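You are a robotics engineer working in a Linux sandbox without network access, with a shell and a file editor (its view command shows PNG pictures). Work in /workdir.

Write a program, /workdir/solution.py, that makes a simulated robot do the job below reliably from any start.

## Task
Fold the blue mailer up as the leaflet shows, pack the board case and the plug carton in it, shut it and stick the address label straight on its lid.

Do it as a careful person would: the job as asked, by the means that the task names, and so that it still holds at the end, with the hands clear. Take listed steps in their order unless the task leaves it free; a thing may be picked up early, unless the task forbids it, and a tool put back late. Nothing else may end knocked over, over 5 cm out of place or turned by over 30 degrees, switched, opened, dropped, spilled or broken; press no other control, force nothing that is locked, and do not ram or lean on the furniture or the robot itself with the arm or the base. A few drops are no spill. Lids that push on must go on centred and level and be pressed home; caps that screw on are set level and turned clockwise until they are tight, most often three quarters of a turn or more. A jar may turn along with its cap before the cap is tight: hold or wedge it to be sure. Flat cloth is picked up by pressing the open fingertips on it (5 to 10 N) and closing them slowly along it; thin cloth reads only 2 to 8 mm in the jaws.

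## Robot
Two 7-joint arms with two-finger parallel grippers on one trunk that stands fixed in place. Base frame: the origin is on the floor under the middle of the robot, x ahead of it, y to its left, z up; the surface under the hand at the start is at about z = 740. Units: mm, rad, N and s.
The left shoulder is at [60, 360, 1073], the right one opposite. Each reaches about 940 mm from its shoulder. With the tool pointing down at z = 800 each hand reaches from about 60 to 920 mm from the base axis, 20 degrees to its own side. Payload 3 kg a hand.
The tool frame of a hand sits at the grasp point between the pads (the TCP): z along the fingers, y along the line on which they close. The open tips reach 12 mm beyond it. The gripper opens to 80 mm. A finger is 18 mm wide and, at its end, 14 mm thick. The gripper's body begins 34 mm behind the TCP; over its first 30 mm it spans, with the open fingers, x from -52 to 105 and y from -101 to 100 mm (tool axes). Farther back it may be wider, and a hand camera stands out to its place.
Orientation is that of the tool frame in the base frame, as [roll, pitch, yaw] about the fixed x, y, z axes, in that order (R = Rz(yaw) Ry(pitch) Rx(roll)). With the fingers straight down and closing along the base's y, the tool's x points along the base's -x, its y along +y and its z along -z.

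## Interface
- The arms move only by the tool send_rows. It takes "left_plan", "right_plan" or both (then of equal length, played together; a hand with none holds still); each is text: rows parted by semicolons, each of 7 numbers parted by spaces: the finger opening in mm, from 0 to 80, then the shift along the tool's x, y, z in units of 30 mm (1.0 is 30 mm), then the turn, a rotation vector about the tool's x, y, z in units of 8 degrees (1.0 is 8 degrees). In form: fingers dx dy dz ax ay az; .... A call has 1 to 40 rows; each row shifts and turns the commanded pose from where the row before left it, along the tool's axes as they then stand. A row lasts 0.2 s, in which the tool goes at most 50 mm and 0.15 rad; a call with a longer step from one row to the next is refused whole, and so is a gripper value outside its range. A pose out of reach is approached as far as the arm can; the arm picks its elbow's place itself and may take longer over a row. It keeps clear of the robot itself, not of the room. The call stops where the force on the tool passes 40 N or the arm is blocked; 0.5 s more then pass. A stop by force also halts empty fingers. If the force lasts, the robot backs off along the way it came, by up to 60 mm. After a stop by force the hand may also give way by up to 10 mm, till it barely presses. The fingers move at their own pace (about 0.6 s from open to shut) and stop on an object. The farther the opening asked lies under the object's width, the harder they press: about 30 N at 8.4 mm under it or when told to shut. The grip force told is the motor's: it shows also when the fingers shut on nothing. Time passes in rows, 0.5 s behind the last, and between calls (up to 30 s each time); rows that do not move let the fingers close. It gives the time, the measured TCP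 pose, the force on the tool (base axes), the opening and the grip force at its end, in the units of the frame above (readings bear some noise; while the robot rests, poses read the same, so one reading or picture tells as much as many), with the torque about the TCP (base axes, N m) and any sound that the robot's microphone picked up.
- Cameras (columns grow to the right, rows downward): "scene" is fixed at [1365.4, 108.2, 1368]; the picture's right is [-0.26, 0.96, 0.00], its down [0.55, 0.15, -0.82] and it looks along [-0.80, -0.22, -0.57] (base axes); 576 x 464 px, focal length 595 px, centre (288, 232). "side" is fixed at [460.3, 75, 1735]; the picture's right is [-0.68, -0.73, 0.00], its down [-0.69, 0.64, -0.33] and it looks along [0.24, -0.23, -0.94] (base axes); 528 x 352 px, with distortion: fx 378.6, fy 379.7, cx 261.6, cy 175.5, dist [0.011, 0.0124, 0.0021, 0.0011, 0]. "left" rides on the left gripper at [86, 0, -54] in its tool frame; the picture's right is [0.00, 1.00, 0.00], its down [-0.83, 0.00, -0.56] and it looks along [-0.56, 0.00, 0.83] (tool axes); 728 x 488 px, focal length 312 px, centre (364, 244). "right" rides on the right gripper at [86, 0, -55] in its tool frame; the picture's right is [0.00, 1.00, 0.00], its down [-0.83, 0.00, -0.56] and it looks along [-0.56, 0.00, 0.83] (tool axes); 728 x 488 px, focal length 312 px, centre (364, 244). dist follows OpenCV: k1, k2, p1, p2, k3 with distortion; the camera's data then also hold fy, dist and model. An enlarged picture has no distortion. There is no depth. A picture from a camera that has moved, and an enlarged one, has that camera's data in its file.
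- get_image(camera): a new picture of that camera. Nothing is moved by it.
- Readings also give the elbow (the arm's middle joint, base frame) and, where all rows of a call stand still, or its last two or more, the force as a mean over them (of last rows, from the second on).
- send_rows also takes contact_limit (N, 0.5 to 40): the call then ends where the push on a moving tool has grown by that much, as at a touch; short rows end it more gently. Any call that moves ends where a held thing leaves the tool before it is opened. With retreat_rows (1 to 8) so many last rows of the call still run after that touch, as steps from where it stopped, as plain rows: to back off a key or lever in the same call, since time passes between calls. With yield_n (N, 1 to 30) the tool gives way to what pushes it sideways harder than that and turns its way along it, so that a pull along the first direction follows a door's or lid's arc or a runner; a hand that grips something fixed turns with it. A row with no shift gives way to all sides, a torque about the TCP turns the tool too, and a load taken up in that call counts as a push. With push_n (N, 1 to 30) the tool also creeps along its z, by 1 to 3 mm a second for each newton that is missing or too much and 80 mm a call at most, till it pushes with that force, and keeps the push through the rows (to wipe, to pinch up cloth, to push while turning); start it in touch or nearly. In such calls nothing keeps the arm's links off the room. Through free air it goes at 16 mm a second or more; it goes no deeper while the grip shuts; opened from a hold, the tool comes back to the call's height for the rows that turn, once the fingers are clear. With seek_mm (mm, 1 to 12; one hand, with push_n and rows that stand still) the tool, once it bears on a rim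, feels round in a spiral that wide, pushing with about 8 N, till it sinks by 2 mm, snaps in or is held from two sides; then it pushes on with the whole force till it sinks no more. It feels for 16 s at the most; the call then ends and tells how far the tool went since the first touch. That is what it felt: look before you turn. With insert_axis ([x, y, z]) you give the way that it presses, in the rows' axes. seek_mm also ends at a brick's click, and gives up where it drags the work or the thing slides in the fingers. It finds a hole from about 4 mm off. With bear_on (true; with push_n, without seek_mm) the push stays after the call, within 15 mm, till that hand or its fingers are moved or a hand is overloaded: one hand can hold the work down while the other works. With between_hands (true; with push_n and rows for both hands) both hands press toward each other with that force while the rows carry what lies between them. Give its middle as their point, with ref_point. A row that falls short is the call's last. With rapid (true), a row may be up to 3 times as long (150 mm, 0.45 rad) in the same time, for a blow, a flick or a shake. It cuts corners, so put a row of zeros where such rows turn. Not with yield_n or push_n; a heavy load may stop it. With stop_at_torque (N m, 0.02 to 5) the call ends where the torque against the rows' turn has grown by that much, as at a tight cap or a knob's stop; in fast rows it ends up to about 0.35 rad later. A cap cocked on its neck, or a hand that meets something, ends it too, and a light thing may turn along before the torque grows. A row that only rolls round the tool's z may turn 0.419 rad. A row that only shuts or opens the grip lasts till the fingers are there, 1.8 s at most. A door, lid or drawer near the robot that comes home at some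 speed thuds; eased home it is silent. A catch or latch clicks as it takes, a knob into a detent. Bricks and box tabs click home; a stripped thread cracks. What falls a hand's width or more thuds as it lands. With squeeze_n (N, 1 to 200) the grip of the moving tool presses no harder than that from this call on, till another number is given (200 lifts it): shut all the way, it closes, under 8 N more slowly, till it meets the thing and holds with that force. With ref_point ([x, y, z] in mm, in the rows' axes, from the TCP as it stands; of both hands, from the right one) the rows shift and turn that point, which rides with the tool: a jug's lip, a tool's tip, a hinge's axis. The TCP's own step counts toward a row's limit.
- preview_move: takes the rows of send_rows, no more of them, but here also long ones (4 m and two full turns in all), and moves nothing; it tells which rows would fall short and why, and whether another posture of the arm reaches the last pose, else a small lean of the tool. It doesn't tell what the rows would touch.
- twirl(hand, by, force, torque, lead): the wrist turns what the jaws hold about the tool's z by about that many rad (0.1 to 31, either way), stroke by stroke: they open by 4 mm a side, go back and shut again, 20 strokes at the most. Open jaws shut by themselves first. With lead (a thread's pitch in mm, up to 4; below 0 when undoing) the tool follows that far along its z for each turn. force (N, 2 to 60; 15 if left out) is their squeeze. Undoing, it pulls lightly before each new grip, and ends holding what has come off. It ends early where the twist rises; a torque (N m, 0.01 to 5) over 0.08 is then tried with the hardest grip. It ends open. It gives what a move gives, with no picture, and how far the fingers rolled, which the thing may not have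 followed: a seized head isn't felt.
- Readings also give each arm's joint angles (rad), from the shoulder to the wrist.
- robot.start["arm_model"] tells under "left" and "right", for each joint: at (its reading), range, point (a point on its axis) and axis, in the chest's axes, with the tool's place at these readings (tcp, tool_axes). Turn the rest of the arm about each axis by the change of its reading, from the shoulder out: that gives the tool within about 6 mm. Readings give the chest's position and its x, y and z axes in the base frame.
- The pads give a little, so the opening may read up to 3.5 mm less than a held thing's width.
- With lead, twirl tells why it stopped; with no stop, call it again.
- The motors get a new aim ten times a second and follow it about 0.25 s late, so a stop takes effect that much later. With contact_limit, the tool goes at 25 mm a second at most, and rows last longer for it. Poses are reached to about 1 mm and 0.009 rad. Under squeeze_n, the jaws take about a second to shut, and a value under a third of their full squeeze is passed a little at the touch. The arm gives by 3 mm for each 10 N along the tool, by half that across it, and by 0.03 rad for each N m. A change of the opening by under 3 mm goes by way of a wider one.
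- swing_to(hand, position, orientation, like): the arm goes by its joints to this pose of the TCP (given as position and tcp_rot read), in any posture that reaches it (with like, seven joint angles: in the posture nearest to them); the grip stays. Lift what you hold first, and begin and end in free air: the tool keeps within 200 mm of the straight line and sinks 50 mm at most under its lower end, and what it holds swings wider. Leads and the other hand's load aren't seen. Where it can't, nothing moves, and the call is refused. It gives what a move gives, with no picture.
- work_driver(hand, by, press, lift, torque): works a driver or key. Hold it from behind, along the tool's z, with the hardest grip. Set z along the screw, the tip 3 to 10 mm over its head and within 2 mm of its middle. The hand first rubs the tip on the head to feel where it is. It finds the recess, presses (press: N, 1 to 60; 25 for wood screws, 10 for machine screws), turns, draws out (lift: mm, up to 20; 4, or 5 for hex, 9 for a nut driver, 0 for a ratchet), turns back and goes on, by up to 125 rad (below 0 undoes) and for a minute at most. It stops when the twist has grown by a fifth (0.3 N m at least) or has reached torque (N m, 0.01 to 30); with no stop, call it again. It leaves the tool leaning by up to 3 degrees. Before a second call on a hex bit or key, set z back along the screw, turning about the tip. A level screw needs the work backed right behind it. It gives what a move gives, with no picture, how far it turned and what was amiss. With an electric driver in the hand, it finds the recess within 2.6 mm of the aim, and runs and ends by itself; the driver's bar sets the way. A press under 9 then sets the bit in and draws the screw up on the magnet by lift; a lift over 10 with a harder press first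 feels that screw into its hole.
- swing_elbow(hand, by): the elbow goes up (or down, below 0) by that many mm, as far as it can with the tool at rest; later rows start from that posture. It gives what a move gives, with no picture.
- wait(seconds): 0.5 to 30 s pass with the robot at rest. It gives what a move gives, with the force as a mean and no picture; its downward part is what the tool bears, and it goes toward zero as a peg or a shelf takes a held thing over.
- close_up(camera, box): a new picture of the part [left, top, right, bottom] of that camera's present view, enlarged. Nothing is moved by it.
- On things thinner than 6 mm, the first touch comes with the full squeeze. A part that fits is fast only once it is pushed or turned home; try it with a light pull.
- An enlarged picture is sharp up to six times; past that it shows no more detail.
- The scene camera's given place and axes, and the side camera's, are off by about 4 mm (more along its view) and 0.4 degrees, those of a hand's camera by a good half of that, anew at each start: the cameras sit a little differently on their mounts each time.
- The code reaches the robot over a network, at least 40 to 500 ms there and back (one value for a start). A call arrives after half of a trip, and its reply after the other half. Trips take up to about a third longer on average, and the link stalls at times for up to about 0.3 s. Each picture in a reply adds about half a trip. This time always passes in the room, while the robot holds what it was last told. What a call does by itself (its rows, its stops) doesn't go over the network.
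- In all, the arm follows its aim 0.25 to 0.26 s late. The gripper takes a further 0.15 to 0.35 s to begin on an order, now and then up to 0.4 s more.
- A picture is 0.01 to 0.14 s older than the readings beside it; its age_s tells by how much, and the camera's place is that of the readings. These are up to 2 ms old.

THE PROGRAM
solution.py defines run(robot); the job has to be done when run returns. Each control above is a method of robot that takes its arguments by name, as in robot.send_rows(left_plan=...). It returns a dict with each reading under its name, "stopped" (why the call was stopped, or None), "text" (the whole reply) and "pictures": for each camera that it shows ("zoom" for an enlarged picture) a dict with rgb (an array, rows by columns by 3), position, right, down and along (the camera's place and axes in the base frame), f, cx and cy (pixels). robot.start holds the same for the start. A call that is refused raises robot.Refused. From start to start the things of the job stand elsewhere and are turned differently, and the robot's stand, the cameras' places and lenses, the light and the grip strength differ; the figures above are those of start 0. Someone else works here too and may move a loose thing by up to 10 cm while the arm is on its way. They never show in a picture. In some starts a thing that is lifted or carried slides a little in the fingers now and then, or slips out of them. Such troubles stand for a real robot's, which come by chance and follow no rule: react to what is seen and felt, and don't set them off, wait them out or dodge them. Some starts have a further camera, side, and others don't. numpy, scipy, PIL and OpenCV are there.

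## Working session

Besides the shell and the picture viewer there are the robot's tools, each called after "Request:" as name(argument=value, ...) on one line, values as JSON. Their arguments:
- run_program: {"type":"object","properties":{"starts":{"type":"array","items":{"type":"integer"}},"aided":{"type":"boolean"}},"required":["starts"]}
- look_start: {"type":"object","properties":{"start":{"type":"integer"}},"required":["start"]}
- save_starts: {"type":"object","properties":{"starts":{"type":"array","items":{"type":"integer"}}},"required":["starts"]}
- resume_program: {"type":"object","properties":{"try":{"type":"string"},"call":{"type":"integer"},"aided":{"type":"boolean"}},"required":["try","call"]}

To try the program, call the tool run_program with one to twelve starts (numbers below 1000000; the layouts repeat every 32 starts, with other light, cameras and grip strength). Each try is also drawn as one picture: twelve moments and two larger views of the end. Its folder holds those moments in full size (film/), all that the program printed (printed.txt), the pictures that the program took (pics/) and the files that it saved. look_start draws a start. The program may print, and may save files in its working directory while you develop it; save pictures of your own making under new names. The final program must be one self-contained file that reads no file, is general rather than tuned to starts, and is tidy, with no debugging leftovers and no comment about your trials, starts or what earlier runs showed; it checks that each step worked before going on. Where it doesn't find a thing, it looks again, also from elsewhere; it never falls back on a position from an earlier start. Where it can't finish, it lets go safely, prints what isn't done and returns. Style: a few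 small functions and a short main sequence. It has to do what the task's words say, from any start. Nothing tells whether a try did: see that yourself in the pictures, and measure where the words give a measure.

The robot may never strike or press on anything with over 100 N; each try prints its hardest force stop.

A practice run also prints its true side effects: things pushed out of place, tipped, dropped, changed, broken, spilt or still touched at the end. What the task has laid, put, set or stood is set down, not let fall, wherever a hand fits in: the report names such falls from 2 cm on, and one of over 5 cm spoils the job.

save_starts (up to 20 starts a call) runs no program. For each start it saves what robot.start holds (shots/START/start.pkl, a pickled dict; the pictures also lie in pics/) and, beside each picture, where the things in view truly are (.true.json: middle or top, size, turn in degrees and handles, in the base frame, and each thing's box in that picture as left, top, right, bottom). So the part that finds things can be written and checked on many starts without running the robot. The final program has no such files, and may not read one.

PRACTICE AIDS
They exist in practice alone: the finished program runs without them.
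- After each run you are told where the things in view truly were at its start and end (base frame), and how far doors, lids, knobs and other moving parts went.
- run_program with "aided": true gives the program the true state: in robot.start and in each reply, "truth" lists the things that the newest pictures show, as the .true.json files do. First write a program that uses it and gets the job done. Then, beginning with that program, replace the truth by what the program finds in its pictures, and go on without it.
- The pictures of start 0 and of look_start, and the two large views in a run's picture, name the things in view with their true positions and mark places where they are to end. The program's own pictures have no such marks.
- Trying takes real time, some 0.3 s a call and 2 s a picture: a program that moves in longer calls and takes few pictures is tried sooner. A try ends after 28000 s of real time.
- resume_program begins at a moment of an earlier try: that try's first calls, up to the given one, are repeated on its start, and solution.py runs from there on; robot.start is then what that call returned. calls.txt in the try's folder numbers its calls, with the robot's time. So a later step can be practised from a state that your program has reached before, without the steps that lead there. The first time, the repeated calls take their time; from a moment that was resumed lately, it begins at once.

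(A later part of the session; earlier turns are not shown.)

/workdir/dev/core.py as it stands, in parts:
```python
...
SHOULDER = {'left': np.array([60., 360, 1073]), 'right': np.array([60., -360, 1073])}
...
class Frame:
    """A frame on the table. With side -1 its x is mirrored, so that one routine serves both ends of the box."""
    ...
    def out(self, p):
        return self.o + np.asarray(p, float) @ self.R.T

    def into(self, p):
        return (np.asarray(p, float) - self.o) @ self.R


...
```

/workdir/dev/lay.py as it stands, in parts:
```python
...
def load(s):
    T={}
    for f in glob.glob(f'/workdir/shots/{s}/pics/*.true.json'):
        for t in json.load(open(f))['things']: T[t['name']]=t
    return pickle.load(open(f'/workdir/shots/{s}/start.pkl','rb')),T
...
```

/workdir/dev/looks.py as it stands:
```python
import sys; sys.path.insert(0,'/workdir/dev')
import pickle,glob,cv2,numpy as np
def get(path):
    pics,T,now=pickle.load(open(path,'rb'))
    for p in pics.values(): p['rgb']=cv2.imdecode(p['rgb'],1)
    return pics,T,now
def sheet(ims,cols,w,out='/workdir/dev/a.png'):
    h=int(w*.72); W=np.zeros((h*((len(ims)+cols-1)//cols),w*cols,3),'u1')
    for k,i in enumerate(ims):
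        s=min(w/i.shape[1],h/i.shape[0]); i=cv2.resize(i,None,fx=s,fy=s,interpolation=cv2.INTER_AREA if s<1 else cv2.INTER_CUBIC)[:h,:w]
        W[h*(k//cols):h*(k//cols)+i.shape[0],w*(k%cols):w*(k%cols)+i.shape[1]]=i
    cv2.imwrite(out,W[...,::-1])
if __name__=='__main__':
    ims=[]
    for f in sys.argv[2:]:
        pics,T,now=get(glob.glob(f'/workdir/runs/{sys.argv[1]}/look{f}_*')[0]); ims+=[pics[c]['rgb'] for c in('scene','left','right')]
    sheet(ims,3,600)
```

Request:
resume_program(try="052_start0", call=385, aided=true)

```text
start 0: the program ran to its end; ended at 960 s after 111 calls; force stops 0; side effects: none; picture: runs/058_start0/film.png
truly, at the start (base frame, mm): blue mailer middle [619.0, -42.0, 741.0], turned -171.0 degrees; board case middle [910.0, -261.0, 748.0], turned 99.0 degrees; blue mailer inside top [619.0, -46.0, 743.0], turned -171.0 degrees; plug carton middle [837.0, -142.0, 748.0], turned -177.0 degrees; address label middle [420.0, -212.0, 815.0], turned -172.0 degrees; label feeder middle [425.0, -253.0, 777.0], turned -172.0 degrees; blue mailer right lid wing middle [542.0, -227.0, 741.0], turned to 0.0 degrees (shut 90.0, open 0.0); blue mailer right back ear middle [518.0, -143.0, 741.0], turned to 0.0 degrees (shut 90.0, open 0.0); blue mailer lid middle [644.0, -211.0, 741.0], turned to -0.0 degrees (shut 90.0, open 0.0); blue mailer tuck flap middle [656.0, -291.0, 741.0], turned to -0.0 degrees (shut 90.0, open 0.0); leaflet middle [695.0, -433.0, 873.0], turned 180.0 degrees; blue mailer right wall top middle [465.0, -66.0, 741.0], turned to 0.0 degrees (shut 90.0, open 0.0); blue mailer right inner wall middle [433.0, -71.0, 741.0], turned to 0.0 degrees (shut 90.0, open 0.0); blue mailer back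 wall middle [632.0, -128.0, 741.0], turned to -0.0 degrees (shut 90.0, open 0.0); blue mailer right outer wall middle [497.0, -61.0, 741.0], turned to -0.0 degrees (shut 90.0, open 0.0); blue mailer front wall middle [606.0, 42.0, 741.0], turned to 0.0 degrees (shut 90.0, open 0.0)
truly, at the end (base frame, mm): blue mailer middle [558.0, 9.0, 741.0], turned -90.0 degrees; address label middle [566.0, -10.0, 800.0], turned -89.0 degrees; blue mailer right wall top middle [559.0, -129.0, 784.0], turned to 55.7 degrees (shut 90.0, open 0.0); blue mailer right inner wall middle [559.0, -102.0, 800.0], turned to 56.5 degrees (shut 90.0, open 0.0); blue mailer left wall top middle [557.0, 99.0, 800.0], turned to 91.2 degrees (shut 90.0, open 0.0); blue mailer right outer wall middle [559.0, -107.0, 761.0], turned to 41.0 degrees (shut 90.0, open 0.0); blue mailer left outer wall middle [557.0, 102.0, 771.0], turned to 89.5 degrees (shut 90.0, open 0.0); blue mailer right back ear middle [593.0, -82.0, 772.0], turned to 88.2 degrees (shut 90.0, open 0.0); blue mailer left inner wall middle [557.0, 95.0, 771.0], turned to 88.1 degrees (shut 90.0, open 0.0); blue mailer left back ear middle [591.0, 99.0, 772.0], turned to 89.4 degrees (shut 90.0, open 0.0); blue mailer left lid wing middle [564.0, 87.0, 777.0], turned to 98.7 degrees (shut 90.0, open 0.0); blue mailer right lid wing middle [566.0, -69.0, 777.0], turned to 102.9 degrees (shut 90.0, open 0.0); label feeder middle [426.0, -253.0, 777.0], turned -172.0 degrees; blue mailer right front ear middle [527.0, -81.0, 770.0], turned to 90.4 degrees (shut 90.0, open 0.0); leaflet middle [695.0, -433.0, 873.0], turned 180.0 degrees; blue mailer lid middle [565.0, 9.0, 798.0], turned to 97.8 degrees (shut 90.0, open 0.0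)
truly, parts that move: blue mailer right lid wing turns from 90 (shut) to 0 (open) degrees: 0 at the start, 0 to 105 on the way, 102.9 at the end; blue mailer right back ear turns from 90 (shut) to 0 (open) degrees: 0 at the start, 0 to 88.3 on the way, 88.2 at the end; blue mailer lid turns from 90 (shut) to 0 (open) degrees: -0 at the start, -0.6 to 97.9 on the way, 97.8 at the end; blue mailer tuck flap turns from 90 (shut) to 0 (open) degrees: -0 at the start, -0 to 113.1 on the way, 80.9 at the end; blue mailer right wall top turns from 90 (shut) to 0 (open) degrees: 0 at the start, 0 to 56.6 on the way, 55.7 at the end; blue mailer right inner wall turns from 90 (shut) to 0 (open) degrees: 0 at the start, 0 to 57.5 on the way, 56.5 at the end; blue mailer back wall turns from 90 (shut) to 0 (open) degrees: -0 at the start, -0 to 91.4 on the way, 84.5 at the end; blue mailer right outer wall turns from 90 (shut) to 0 (open) degrees: -0 at the start, -0 to 43.3 on the way, 41 at the end
done 318
```

```bash
cd /workdir; ./lg 0 . 150 058 | grep -v "look<\|look get" | sed 's/C\[[^ ]*//g' | head -75
```

```text
LOOK wings Ir=58 L=-1 Or=43 T=1 Tl=92 Tr=57 ebr=88 efr=90 wl=99 wr=105
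#5 job t772 R[-201.6 28.4 259.4] g40 f[-0.3 0.2 -0.3] q[0.5 -0.1 -0.2 2.3 -0. 0.9 -0.2] Ol=90 efl=90  
#6 swing_lid t776 L[95.4 -2.2 70. ] g70 f[-0.2 0.2 -0.6] R[-26.9 -88.2 199.1] g0 f[0.5 -0.2 0.6] B=90 F=90 Il=88  
#7 press<swing_lid t778 L[95.9 0.5 59.9] g70 f[0.7 4.6 14.4]   
#8 bear<press t779 L[95.8 0.4 59.8] g70 f[1.5 3.4 19.3]   
#9 bear<press t780 L[95.8 0.3 59.8] g70 f[1. 3. 19.6]   
#10 bear<press t782 L[95.6 0.3 59.7] g70 f[0.7 1.1 21.4]   
#11 swing_lid t787 fl[0 1 21] R[-27.3 71. 122.3] g0 f[0.2 -1.1 1.1] L=66  wr=103  
#12 swing_lid t790 fl[1 1 20] R[-28.3 86.7 84.3] g0 f[-1.1 -0.9 0.9] L=81  
#13 crease_flap t795 fl[2 1 19] R[-27.9 89.3 40.3] g0 f[-1. -0.3 13.7] L=87 T=46  
#14 crease_flap t797 fl[2 0 18] R[-26.4 93.7 24.6] g0 f[-0.8 3.5 18.2] T=57  
#15 crease_flap t799 fl[1 1 19] R[-27.4 86.3 22.3] g0 f[-0.9 4.7 0.4] T=62   
#16 crease_flap t801 fl[2 0 19] R[-26.3 76.2 38.8] g0 f[-1.2 3.5 0.3] L=77 T=77 M[559,9,741]/90/0  
#17 crease_flap t803 fl[1 -1 19] R[-26.1 70.2 53.7] g0 f[-0.6 3. 1. ] L=68 T=84  
#18 crease_flap t805 fl[2 0 20] R[-26.2 64.3 63.5] g0 f[1.5 2.7 1. ] L=62 T=90   
#19 crease_flap t807 fl[1 -1 18] R[-26.1 50.5 69.8] g0 f[0.8 2.5 1.6] L=56 T=103  
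#20 crease_flap t809 fl[2 1 18] R[-25. 37.2 74.6] g0 f[0.2 2.5 0.9] L=49 T=113  
#21 crease_flap wait  Ir=56 
#22 crease_flap t821 fl[1 0 19] R[-40.1 79.3 138.3] g0 f[0.4 0.7 0. ] B=85 T=66  
LOOK creased B=85 F=91 Il=88 Ir=56 L=50 Ol=90 Or=43 T=66 Tl=91 Tr=56 ebl=90 ebr=88 efl=90 efr=90 wl=99 wr=103
#27 tuck_flap t825 fl[1 0 18] R[-27.9 63.7 116.9] g0 f[0. -0.7 -0.3] T=75  
#28 tuck_flap t827 fl[2 -1 16] R[-27.5 63.1 105.7] g0 f[0.8 1.2 0.5] L=53 T=82  
#29 tuck_flap t828 fl[2 0 18] R[-27.9 59.2 100.4] g0 f[0.8 1.3 1.3] T=90  
#30 tuck_flap t830 fl[1 0 18] R[-26.9 53.1 96.1] g0 f[-1.1 1.8 0.5] T=99  
#31 tuck_flap t832 fl[2 0 17] R[-26.8 45.2 93.9] g0 f[-0.1 2.3 0.5] T=109 M[559,9,741]/91/0  
#32 tuck_flap t834 fl[2 -1 18] R[-27.1 48.6 82.4] g0 f[-0.4 2.5 1.3] L=59  
#33 tuck_flap t836 fl[2 -1 17] R[-27. 52. 73.] g0 f[1.4 1.9 0.2] L=65 Or=41 T=106  
#34 tuck_flap t838 fl[1 0 18] R[-27. 54.3 67. ] g0 f[-1.2 1.5 0.8] L=68 T=104  
#35 tuck_flap t839 fl[2 -1 17] R[-26.9 56.1 63.3] g0 f[0.8 2.1 0.4] L=70 T=102  
#36 tuck_flap t842 fl[2 -1 18] R[-27.3 84.5 71.2] g0 f[-0.2 -0.2 -0.2] T=98  
LOOK tucked B=85 F=91 Il=88 Ir=56 L=70 Ol=90 Or=41 T=98 Tl=91 Tr=56 ebl=90 ebr=88 efl=90 efr=90 wl=99 wr=103
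#41 press_lid t845 L[230. -17.5 153. ] g70 f[0.1 0.3 -0.1] R[-42.3 86.4 138.6] g0 f[-0.2 0.7 1.1]   
#42 press_lid t848 R[2.4 23.5 99.7] g0 f[0.9 -1.4 0.8] L=74 T=96 M[559,9,742]/91/0  
#43 raise_elbow<press_lid elbow right t850 [ 1.2  0.5 -0.5  2.1  0.4  0.6  0.4] -> [ 1.1  0.5 -0.4  2.1  0.3  0.6  0.5] 
#44 press_lid t852 R[0.7 33.3 80.1] g0 f[-0. 0.5 -0.2] B=87 F=89 L=83 T=94 M[559,9,741]/91/0   
#45 press_lid t854 R[2.1 32.9 67.3] g0 f[0.8 -0.3 0. ] L=90 T=89  
#46 press_lid t856 R[0.5 33.3 63.1] g0 f[-0. 1. 0.8] L=92 T=87  
#47 press_lid t857 R[-0.3 34.2 59.9] g0 f[0.3 0.2 0.4] L=94  
#48 press_lid t859 R[-0.4 34.1 58.4] g0 f[1.2 -0.8 1.7] T=85  
#49 press_lid t860 R[-0.4 34.1 58.2] g0 f[-1.3 1.1 7.4]   
#50 press_lid t863 R[-199.9 39.2 151.3] g0 f[0.7 0.4 0.4] q[1. 0.1 -0.6 2.5 0.1 0.5 0.3]   
LOOK shut B=88 F=89 Il=88 Ir=56 L=94 Ol=90 Or=41 T=85 Tl=91 Tr=56 ebl=90 ebr=88 efl=90 efr=90 wl=99 wr=103
#55 job t867 R[39. 20.6 168.8] g0 f[-0.2 0.8 0.4] q[0.7 -0.1 -0.5 2.7 -1.6 0.1 1.7]   
LOOK label B=88 F=89 Il=88 Ir=56 L=94 Ol=90 Or=41 T=85 Tl=91 Tr=56 ebl=90 ebr=88 efl=90 efr=90 wl=99 wr=103
#60 peel_label t872 R[-0.8 55. 80.6] g26 f[-0.3 0.2 0.1]   
#61 peel_label t874 R[0.5 31. 76.6] g26 f[0.6 -0.6 -0.3]   
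#62 peel_label t876 R[0.3 31.1 86.3] g1 f[-0.4 -0. 12.7] L[420,-214,823]/8/0  
#63 peel_label t880 R[1. 16.2 165.1] g0 f[-0.1 0.2 0.3] L[421,-220,881]/8/45  
LOOK peeled B=88 F=89 Il=88 Ir=56 L=94 Ol=90 Or=41 T=85 Tl=91 Tr=56 ebl=90 ebr=88 efl=90 efr=90 wl=99 wr=103
#68 lay_label t887 R[-18.1 7.7 150.5] g0 f[0.1 1.4 -0.5] L[576,-9,867]/91/44  
#69 lay_label t890 R[-20. 6.4 110. ] g0 f[0.2 -0. 0. ] L[579,-11,829]/91/40  
#70 lay_label t895 R[-18.4 26.9 73.8] g0 f[-1. -1.1 -0.2] L[565,-10,810]/91/1 M[558,8,741]/91/0  
#71 lay_label t899 L[-9.5 -25. 76.5] g0 f[-0.4 -0.3 -0.2] M[558,9,741]/91/0  
#72 press<lay_label t901 L[-11.7 -26.1 67.5] g0 f[2.5 3.2 15.2] fr[0 -1 -5] L[565,-10,809]/91/2 M[558,8,742]/91/0  
#73 bear<press t902 L[-12. -26.2 67.6] g0 f[1.9 2.2 9. ] fr[0 -1 -3]   
#74 bear<press t904 L[-12. -25.3 67.6] g0 f[-1.1 -0.8 5.9] fr[-1 1 -2] M[557,8,742]/91/0  
#75 lay_label t905 fl[0 0 5] R[-17. 22.2 77.7] g12 f[0.2 -0. -0.4] L[565,-9,809]/91/2 M[558,9,741]/90/0  
#76 lay_label t909 fl[0 1 6] R[-19.3 68.4 79.2] g12 f[-0.5 0. 0.3] L[561,-10,800]/91/2  
#77 lay_label t914 fl[0 1 6] R[-219.2 -18.9 151.1] g12 f[0.1 0.7 0.5] M[557,9,741]/90/0  
#78 lay_label t916 fl[0 0 6] R[-230.1 -19.3 151.6] g12 f[0.4 0.5 -0.6]   
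LOOK laid B=89 F=89 Il=88 Ir=56 L=93 Ol=90 Or=41 T=86 Tl=91 Tr=56 ebl=90 ebr=88 efl=90 efr=90 wl=99 wr=103
#83 snap get_image scene 
#84 snap close_up scene 
#85 rub_label t921 L[-20.6 -29.8 71.1] g0 f[-0. -0.3 0.4]   
#86 rub_label t923 L[-20.4 -30.7 62. ] g0 f[0.5 3.3 10. ] L[562,-10,800]/91/2 M[558,9,742]/90/0  
#87 rub_label t924 L[-19.2 -30.8 66.7] g0 f[0.7 0.2 0. ] M[558,9,741]/90/0  
#88 rub_label t927 L[-19.2 -33.3 62. ] g32 f[2.4 2.7 10.2] B=87 L=96 T=83 L[563,-10,800]/91/2 M[558,9,742]/90/0  
#89 rub_label t928 L[-19.1 -32.3 66.5] g32 f[0.1 0.3 -0.6] M[558,9,741]/90/0  
#90 rub_label t930 L[-20.1 -17.1 61.1] g0 f[4.3 2.2 9. ] L[564,-10,800]/91/2  
#91 rub_label t931 L[-21.6 -15.7 66.3] g0 f[-0.5 0.7 -0.3]   
#92 rub_label t933 L[-20.6 -16.8 61.2] g32 f[2. 1.4 7.6]   
#93 rub_label t934 L[-19.9 -15.7 65.2] g32 f[-0.4 -0.1 -0.3]   
#94 rub_label t936 L[-20.2 -0.7 60.4] g0 f[2.8 1.6 9.9] B=85 T=81 L[565,-10,800]/91/2  
#95 rub_label t937 L[-20.3 -0.3 65.8] g0 f[-0. -0.1 -0.2]   
#96 rub_label t940 L[-20.2 -0.5 60.5] g32 f[1.6 0.4 7.7] L=98  
```

```bash
cd /workdir && ./lg 0 . 150 058 | grep -v "look<\|look get" | sed 's/C\[[^ ]*//g' | sed -n '76,92p'; python3 - <<'E'
import sys; sys.path.insert(0,'dev')
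from looks import *
ims=[]
P=sorted(glob.glob('runs/058_start0/pics/*zoom*.png'))
ims+=[cv2.imread(p)[...,::-1] for p in P[-2:]]
for tag,c in(('peeled','right'),('laid','left'),('end','right'),('shut','right')):
    ims.append(get(glob.glob(f'runs/058_start0/look*{tag}.pkl')[0])[0][c]['rgb'])
sheet(ims,3,620)
E
```

```text
#97 rub_label t941 L[-21.3 -0.9 65.3] g32 f[-0. -0.6 -0.5]   
#98 rub_label t943 L[-19.6 14.9 59.7] g0 f[1.6 1.3 6. ]   
#99 rub_label t944 L[-18.8 15.3 66.8] g0 f[-0.2 0.4 -0.5]   
#100 rub_label t946 L[-19.7 15.1 59.6] g32 f[2. 1.2 4.3] L[566,-10,800]/91/2  
#101 rub_label t948 L[-20. 16. 66.7] g32 f[-0.2 -0.1 -0.1]   
#102 rub_label t950 L[-21.3 31.7 59. ] g0 f[-1.4 1.5 2.9]   
#103 rub_label t951 L[-20.4 33.2 66.7] g0 f[0.4 -0.6 -0.5]   
#104 rub_label t953 L[-21.4 32.5 58.9] g32 f[-1.1 0.2 2.3]   
#105 rub_label t954 L[-20.8 32.6 65.9] g32 f[-0.6 -0.6 0. ]   
#106 rub_label t958 L[219.3 1.6 158.9] g32 f[0.7 0.7 1. ]   
LOOK end B=84 F=89 Il=88 Ir=56 L=98 Ol=90 Or=41 T=81 Tl=91 Tr=56 ebl=89 ebr=88 efl=90 efr=90 wl=99 wr=103
#111 snap close_up scene 
```

View /workdir/dev/a.png

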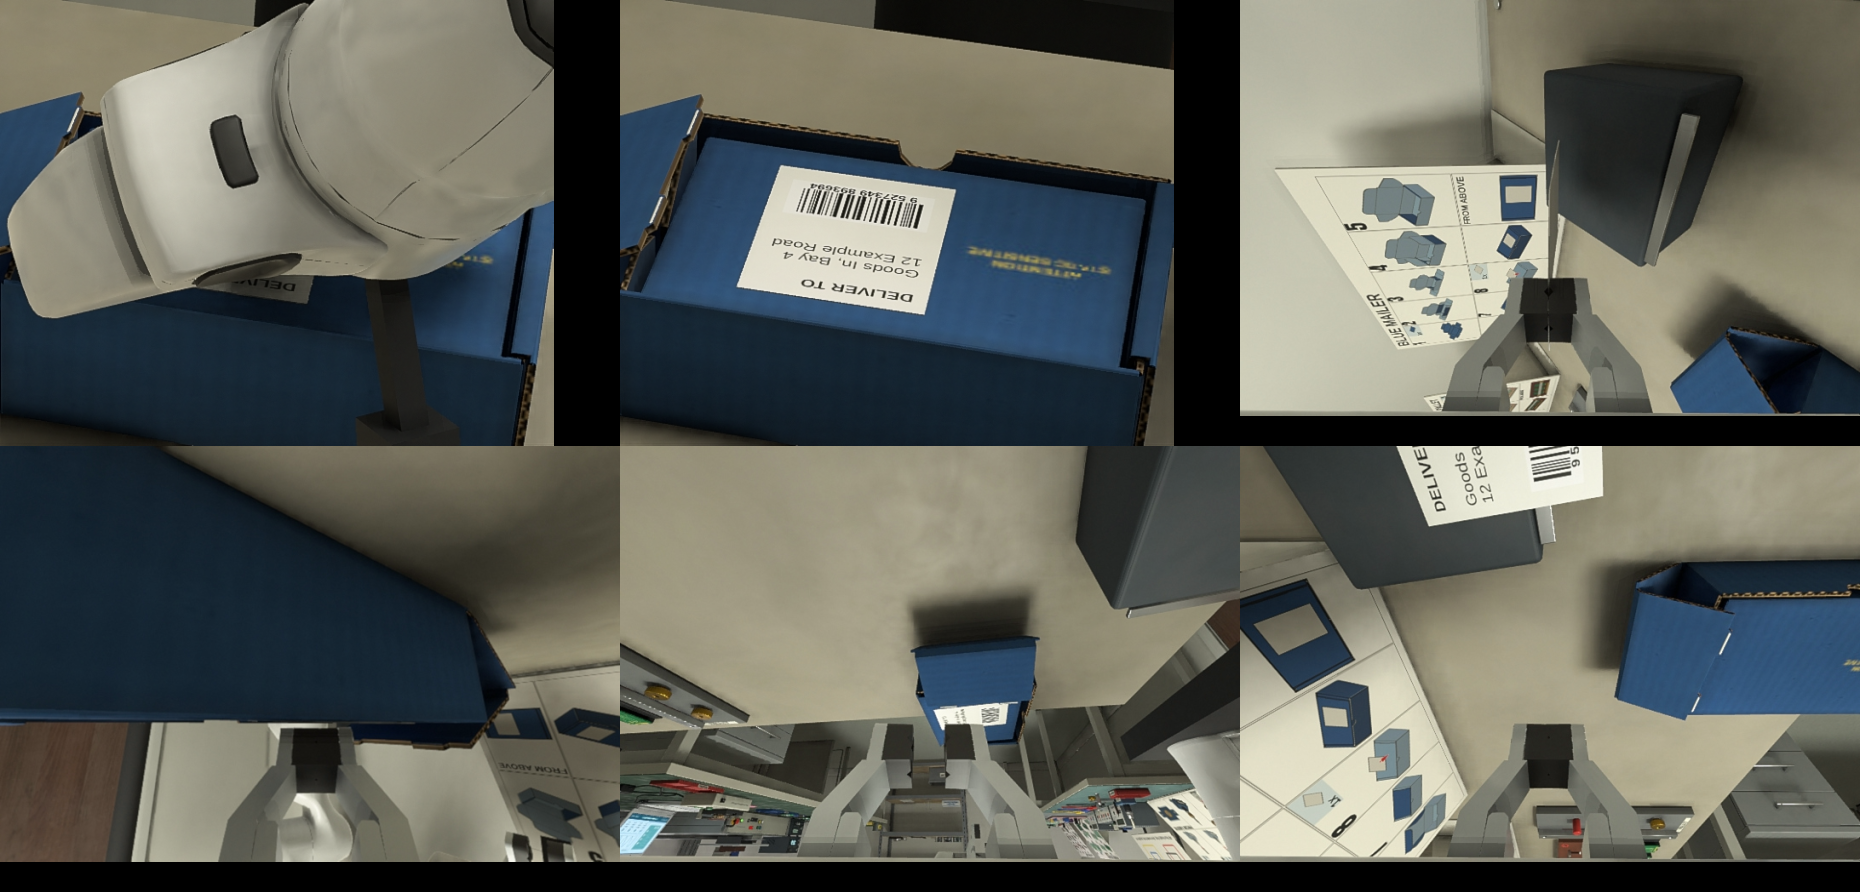

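```bash
cd /workdir && grep -c . runs/058_start0/log.txt; grep -i "click\|thud\|heard" runs/058_start0/log.txt | cut -c1-250 | head; ./lg 0 . 170 050 | sed 's/C\[[^ ]*//g' | tail -22
```

```text
119
#10 snap get_image left 
#11 t764 R[229.8 -37.1 145.3] g50 f[-0.6 -0.3 -0.5] M[590,-2,741]/90/0   
#12 t768 L[1. 27.6 126.8] g0 f[-0.6 -0.3 -0.5]   
#13 t771 L[1. 31. 100.1] g0 f[0.7 0.1 -0.2]   
#14 t773 L[1.1 31.8 90.2] g0 f[0.2 0.5 1.8] L=74 T=102  
#15 t775 L[0. 32.2 79.9] g0 f[-0. -0.2 1.5] L=80 T=98  
#16 t777 L[0.5 32.5 69.6] g0 f[-1.2 -0.3 2.2] L=86 T=94  
#17 t778 L[-0.5 31.6 64.3] g0 f[1.5 0.2 1.9] F=89 L=89 T=91   
#18 t780 L[0. 31.1 60.6] g0 f[-1.8 -0.1 1.9] L=91 T=88  
#19 t781 L[0.2 30.9 60.2] g0 f[-2.5 4.7 7.7]   
#20 t783 L[0.2 30.7 60.1] g0 f[-3.7 4.4 12.5]   
#21 t785 L[-0.5 32.9 100.4] g0 f[0.4 -0.3 0.4]   
#22 snap get_image left Ir=88
#23  wait  
#24 t793 L[-198.7 -0. 150.6] g0 f[0.2 -0.5 -0.4]   
#25 sync get_image side 
#26 sync get_image scene 
B=91 F=89 Il=92 Ir=88 L=92 Ol=90 Or=90 T=88 Tl=87 Tr=91 efl=90 wl=91 wr=103
#27 snap get_image scene 
#28 snap close_up scene ebl=90
#29 snap get_image side 
#30 snap close_up side efr=90
```

```bash
cd /workdir && cat > dev/c8.py <<'E'
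from clear import *
for s in range(32):
    d,T=load(s); L=T.get('leaflet'); 
    if not L: F=Frame((0,0,740),0); t='noleaf'
    else:
        F=Frame((*L['centre'][:2],740),L['yaw']%360-180); F=Frame(F.out((0,553,0)),F.yaw); t=f"{F.o[0]:.0f},{F.o[1]:.0f}/{F.yaw:.0f}"
    f=lambda n:'%4.0f %4.0f /%4.0f'%(*F.into(T[n]['centre'])[:2],(T[n]['yaw']-F.yaw)%360-180)
    print(f'{s:2d} {t:12s} M',f('blue mailer'),' L',f('address label'),' C',f('board case'),' P',f('plug carton'),' sh',np.int32(F.into(SHOULDER['left'])[:2]),np.int32(F.into(SHOULDER['right'])[:2]))
E
python3 dev/c8.py
```

```text
 0 695,120/0    M  -76 -162 /   9  L -275 -332 /   8  C  215 -381 / -81  P  142 -262 /   3  sh [-635  240] [-635 -480]
 1 676,127/0    M -117 -121 /  -7  L -310 -320 /  -7  C  149 -366 /  89  P   40 -369 / -96  sh [-616  233] [-616 -487]
 2 645,120/0    M  -59 -153 /  19  L -293 -308 /  10  C  199 -367 /  49  P  204  -52 / -27  sh [-585  240] [-585 -480]
 3 652,121/0    M  -59 -127 / -15  L -274 -324 /  -5  C  181 -337 / 167  P  195 -106 / 104  sh [-592  239] [-592 -481]
 4 645,120/0    M  -16 -142 / -20  L -292 -260 /  -1  C  148 -352 / -52  P  165  -45 /-138  sh [-585  240] [-585 -480]
 5 645,120/0    M  -36 -142 /  19  L -279 -337 /  -1  C  193 -385 /  49  P  192 -209 /  69  sh [-585  240] [-585 -480]
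 6 645,120/0    M  -14 -146 / -22  L -296 -303 /   3  C  145 -344 / -67  P  198  -85 / 101  sh [-585  240] [-585 -480]
 7 657,68/0     M  -72 -142 /  -4  L -292 -314 /   4  C  156 -302 /  53  P  186  -54 /  23  sh [-597  292] [-597 -428]
 8 645,120/0    M  -26 -116 /   2  L -283 -291 /  14  C  165 -341 /  55  P  187 -227 / 132  sh [-585  240] [-585 -480]
 9 645,20/0     M  -27 -159 /  -7  L -294 -319 /  -2  C  182 -278 /-133  P  211  -67 / 110  sh [-585  340] [-585 -380]
10 687,122/1    M  -51 -134 /  -7  L -295 -340 /   1  C  137 -343 / -71  P  214 -251 /  20  sh [-623  248] [-635 -470]
11 645,120/0    M  -70 -136 /  12  L -280 -328 /  14  C  129 -363 /   4  P  146 -210 / 160  sh [-585  240] [-585 -480]
12 645,120/0    M  -58  -84 /  -3  L -285 -324 /   1  C  185 -370 / -65  P  154 -234 /-153  sh [-585  240] [-585 -480]
13 665,128/1    M  -45 -104 / -15  L -312 -317 /   7  C  147 -366 /-178  P  163  -56 / 113  sh [-601  242] [-613 -477]
14 noleaf       M  583  178 /  39  L  550 -103 /  35  C  877  153 / -76  P  848  287 / 148  sh [ 60 360] [  60 -360]
15 645,120/0    M  -29 -117 /  25  L -264 -294 / -18  C  196 -287 /  79  P  217 -177 /  94  sh [-585  240] [-585 -480]
16 627,28/1     M  -62 -167 /   3  L -274 -263 /  -4  C  201 -319 /-119  P  203  -72 / -35  sh [-561  341] [-574 -377]
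17 618,74/1     M  -27 -170 /  -8  L -274 -274 /   3  C  216 -326 /  12  P  182  -68 / -40  sh [-553  295] [-565 -424]
18 432,531/46   M  -61 -159 /   4  L -284 -269 /  -3  C  217 -258 /-178  P  219  -82 / -92  sh [-381  148] [-899 -351]
19 645,120/0    M  -40 -101 / -11  L -274 -315 /  10  C  205 -270 /  -8  P  191  -41 /   8  sh [-585  240] [-585 -480]
20 658,119/0    M  -30 -174 / -16  L -269 -281 / -22  C  173 -313 /   1  P  162  -70 / -24  sh [-598  241] [-598 -479]
21 noleaf       M  644   22 /   1  L  410 -192 /   3  C  871 -254 /  25  P  886  -96 /-152  sh [ 60 360] [  60 -360]
22 645,120/0    M  -43 -105 /  19  L -285 -329 /   6  C  206 -274 / 113  P  199 -157 / 119  sh [-585  240] [-585 -480]
23 662,122/0    M  -90 -102 /  12  L -304 -328 /   9  C  127 -319 /  38  P  174 -178 /   5  sh [-602  238] [-602 -482]
24 653,71/-1    M  -62 -167 /  17  L -239 -317 /  17  C  205 -323 / 118  P  189 -193 /-125  sh [-597  278] [-585 -441]
25 645,20/0     M  -49 -126 /  15  L -288 -266 /   4  C  169 -348 / 102  P  216  -88 / -69  sh [-585  340] [-585 -380]
26 645,120/0    M -105 -174 /  10  L -289 -317 /   5  C  183 -298 /   7  P  175  -58 /  23  sh [-585  240] [-585 -480]
27 noleaf       M  508  351 /  62  L  490   87 /  68  C  835  338 /  79  P  660  599 /  88  sh [ 60 360] [  60 -360]
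28 670,125/1    M  -75 -152 /  -9  L -306 -254 /   3  C  103 -325 / 120  P  140  -74 / -74  sh [-606  245] [-618 -474]
29 710,120/0    M -119 -117 / -12  L -352 -293 /  -6  C   95 -274 / -56  P   79  -53 /-116  sh [-650  240] [-650 -480]
30 645,120/0    M  -69 -183 /-109  L -244 -315 / -17  C  156 -359 /-123  P  196 -180 / -28  sh [-585  240] [-585 -480]
31 701,22/-1    M  -60 -122 /  18  L -283 -270 /   3  C  152 -342 / 132  P  212 -209 /-137  sh [-646  326] [-633 -393]
```

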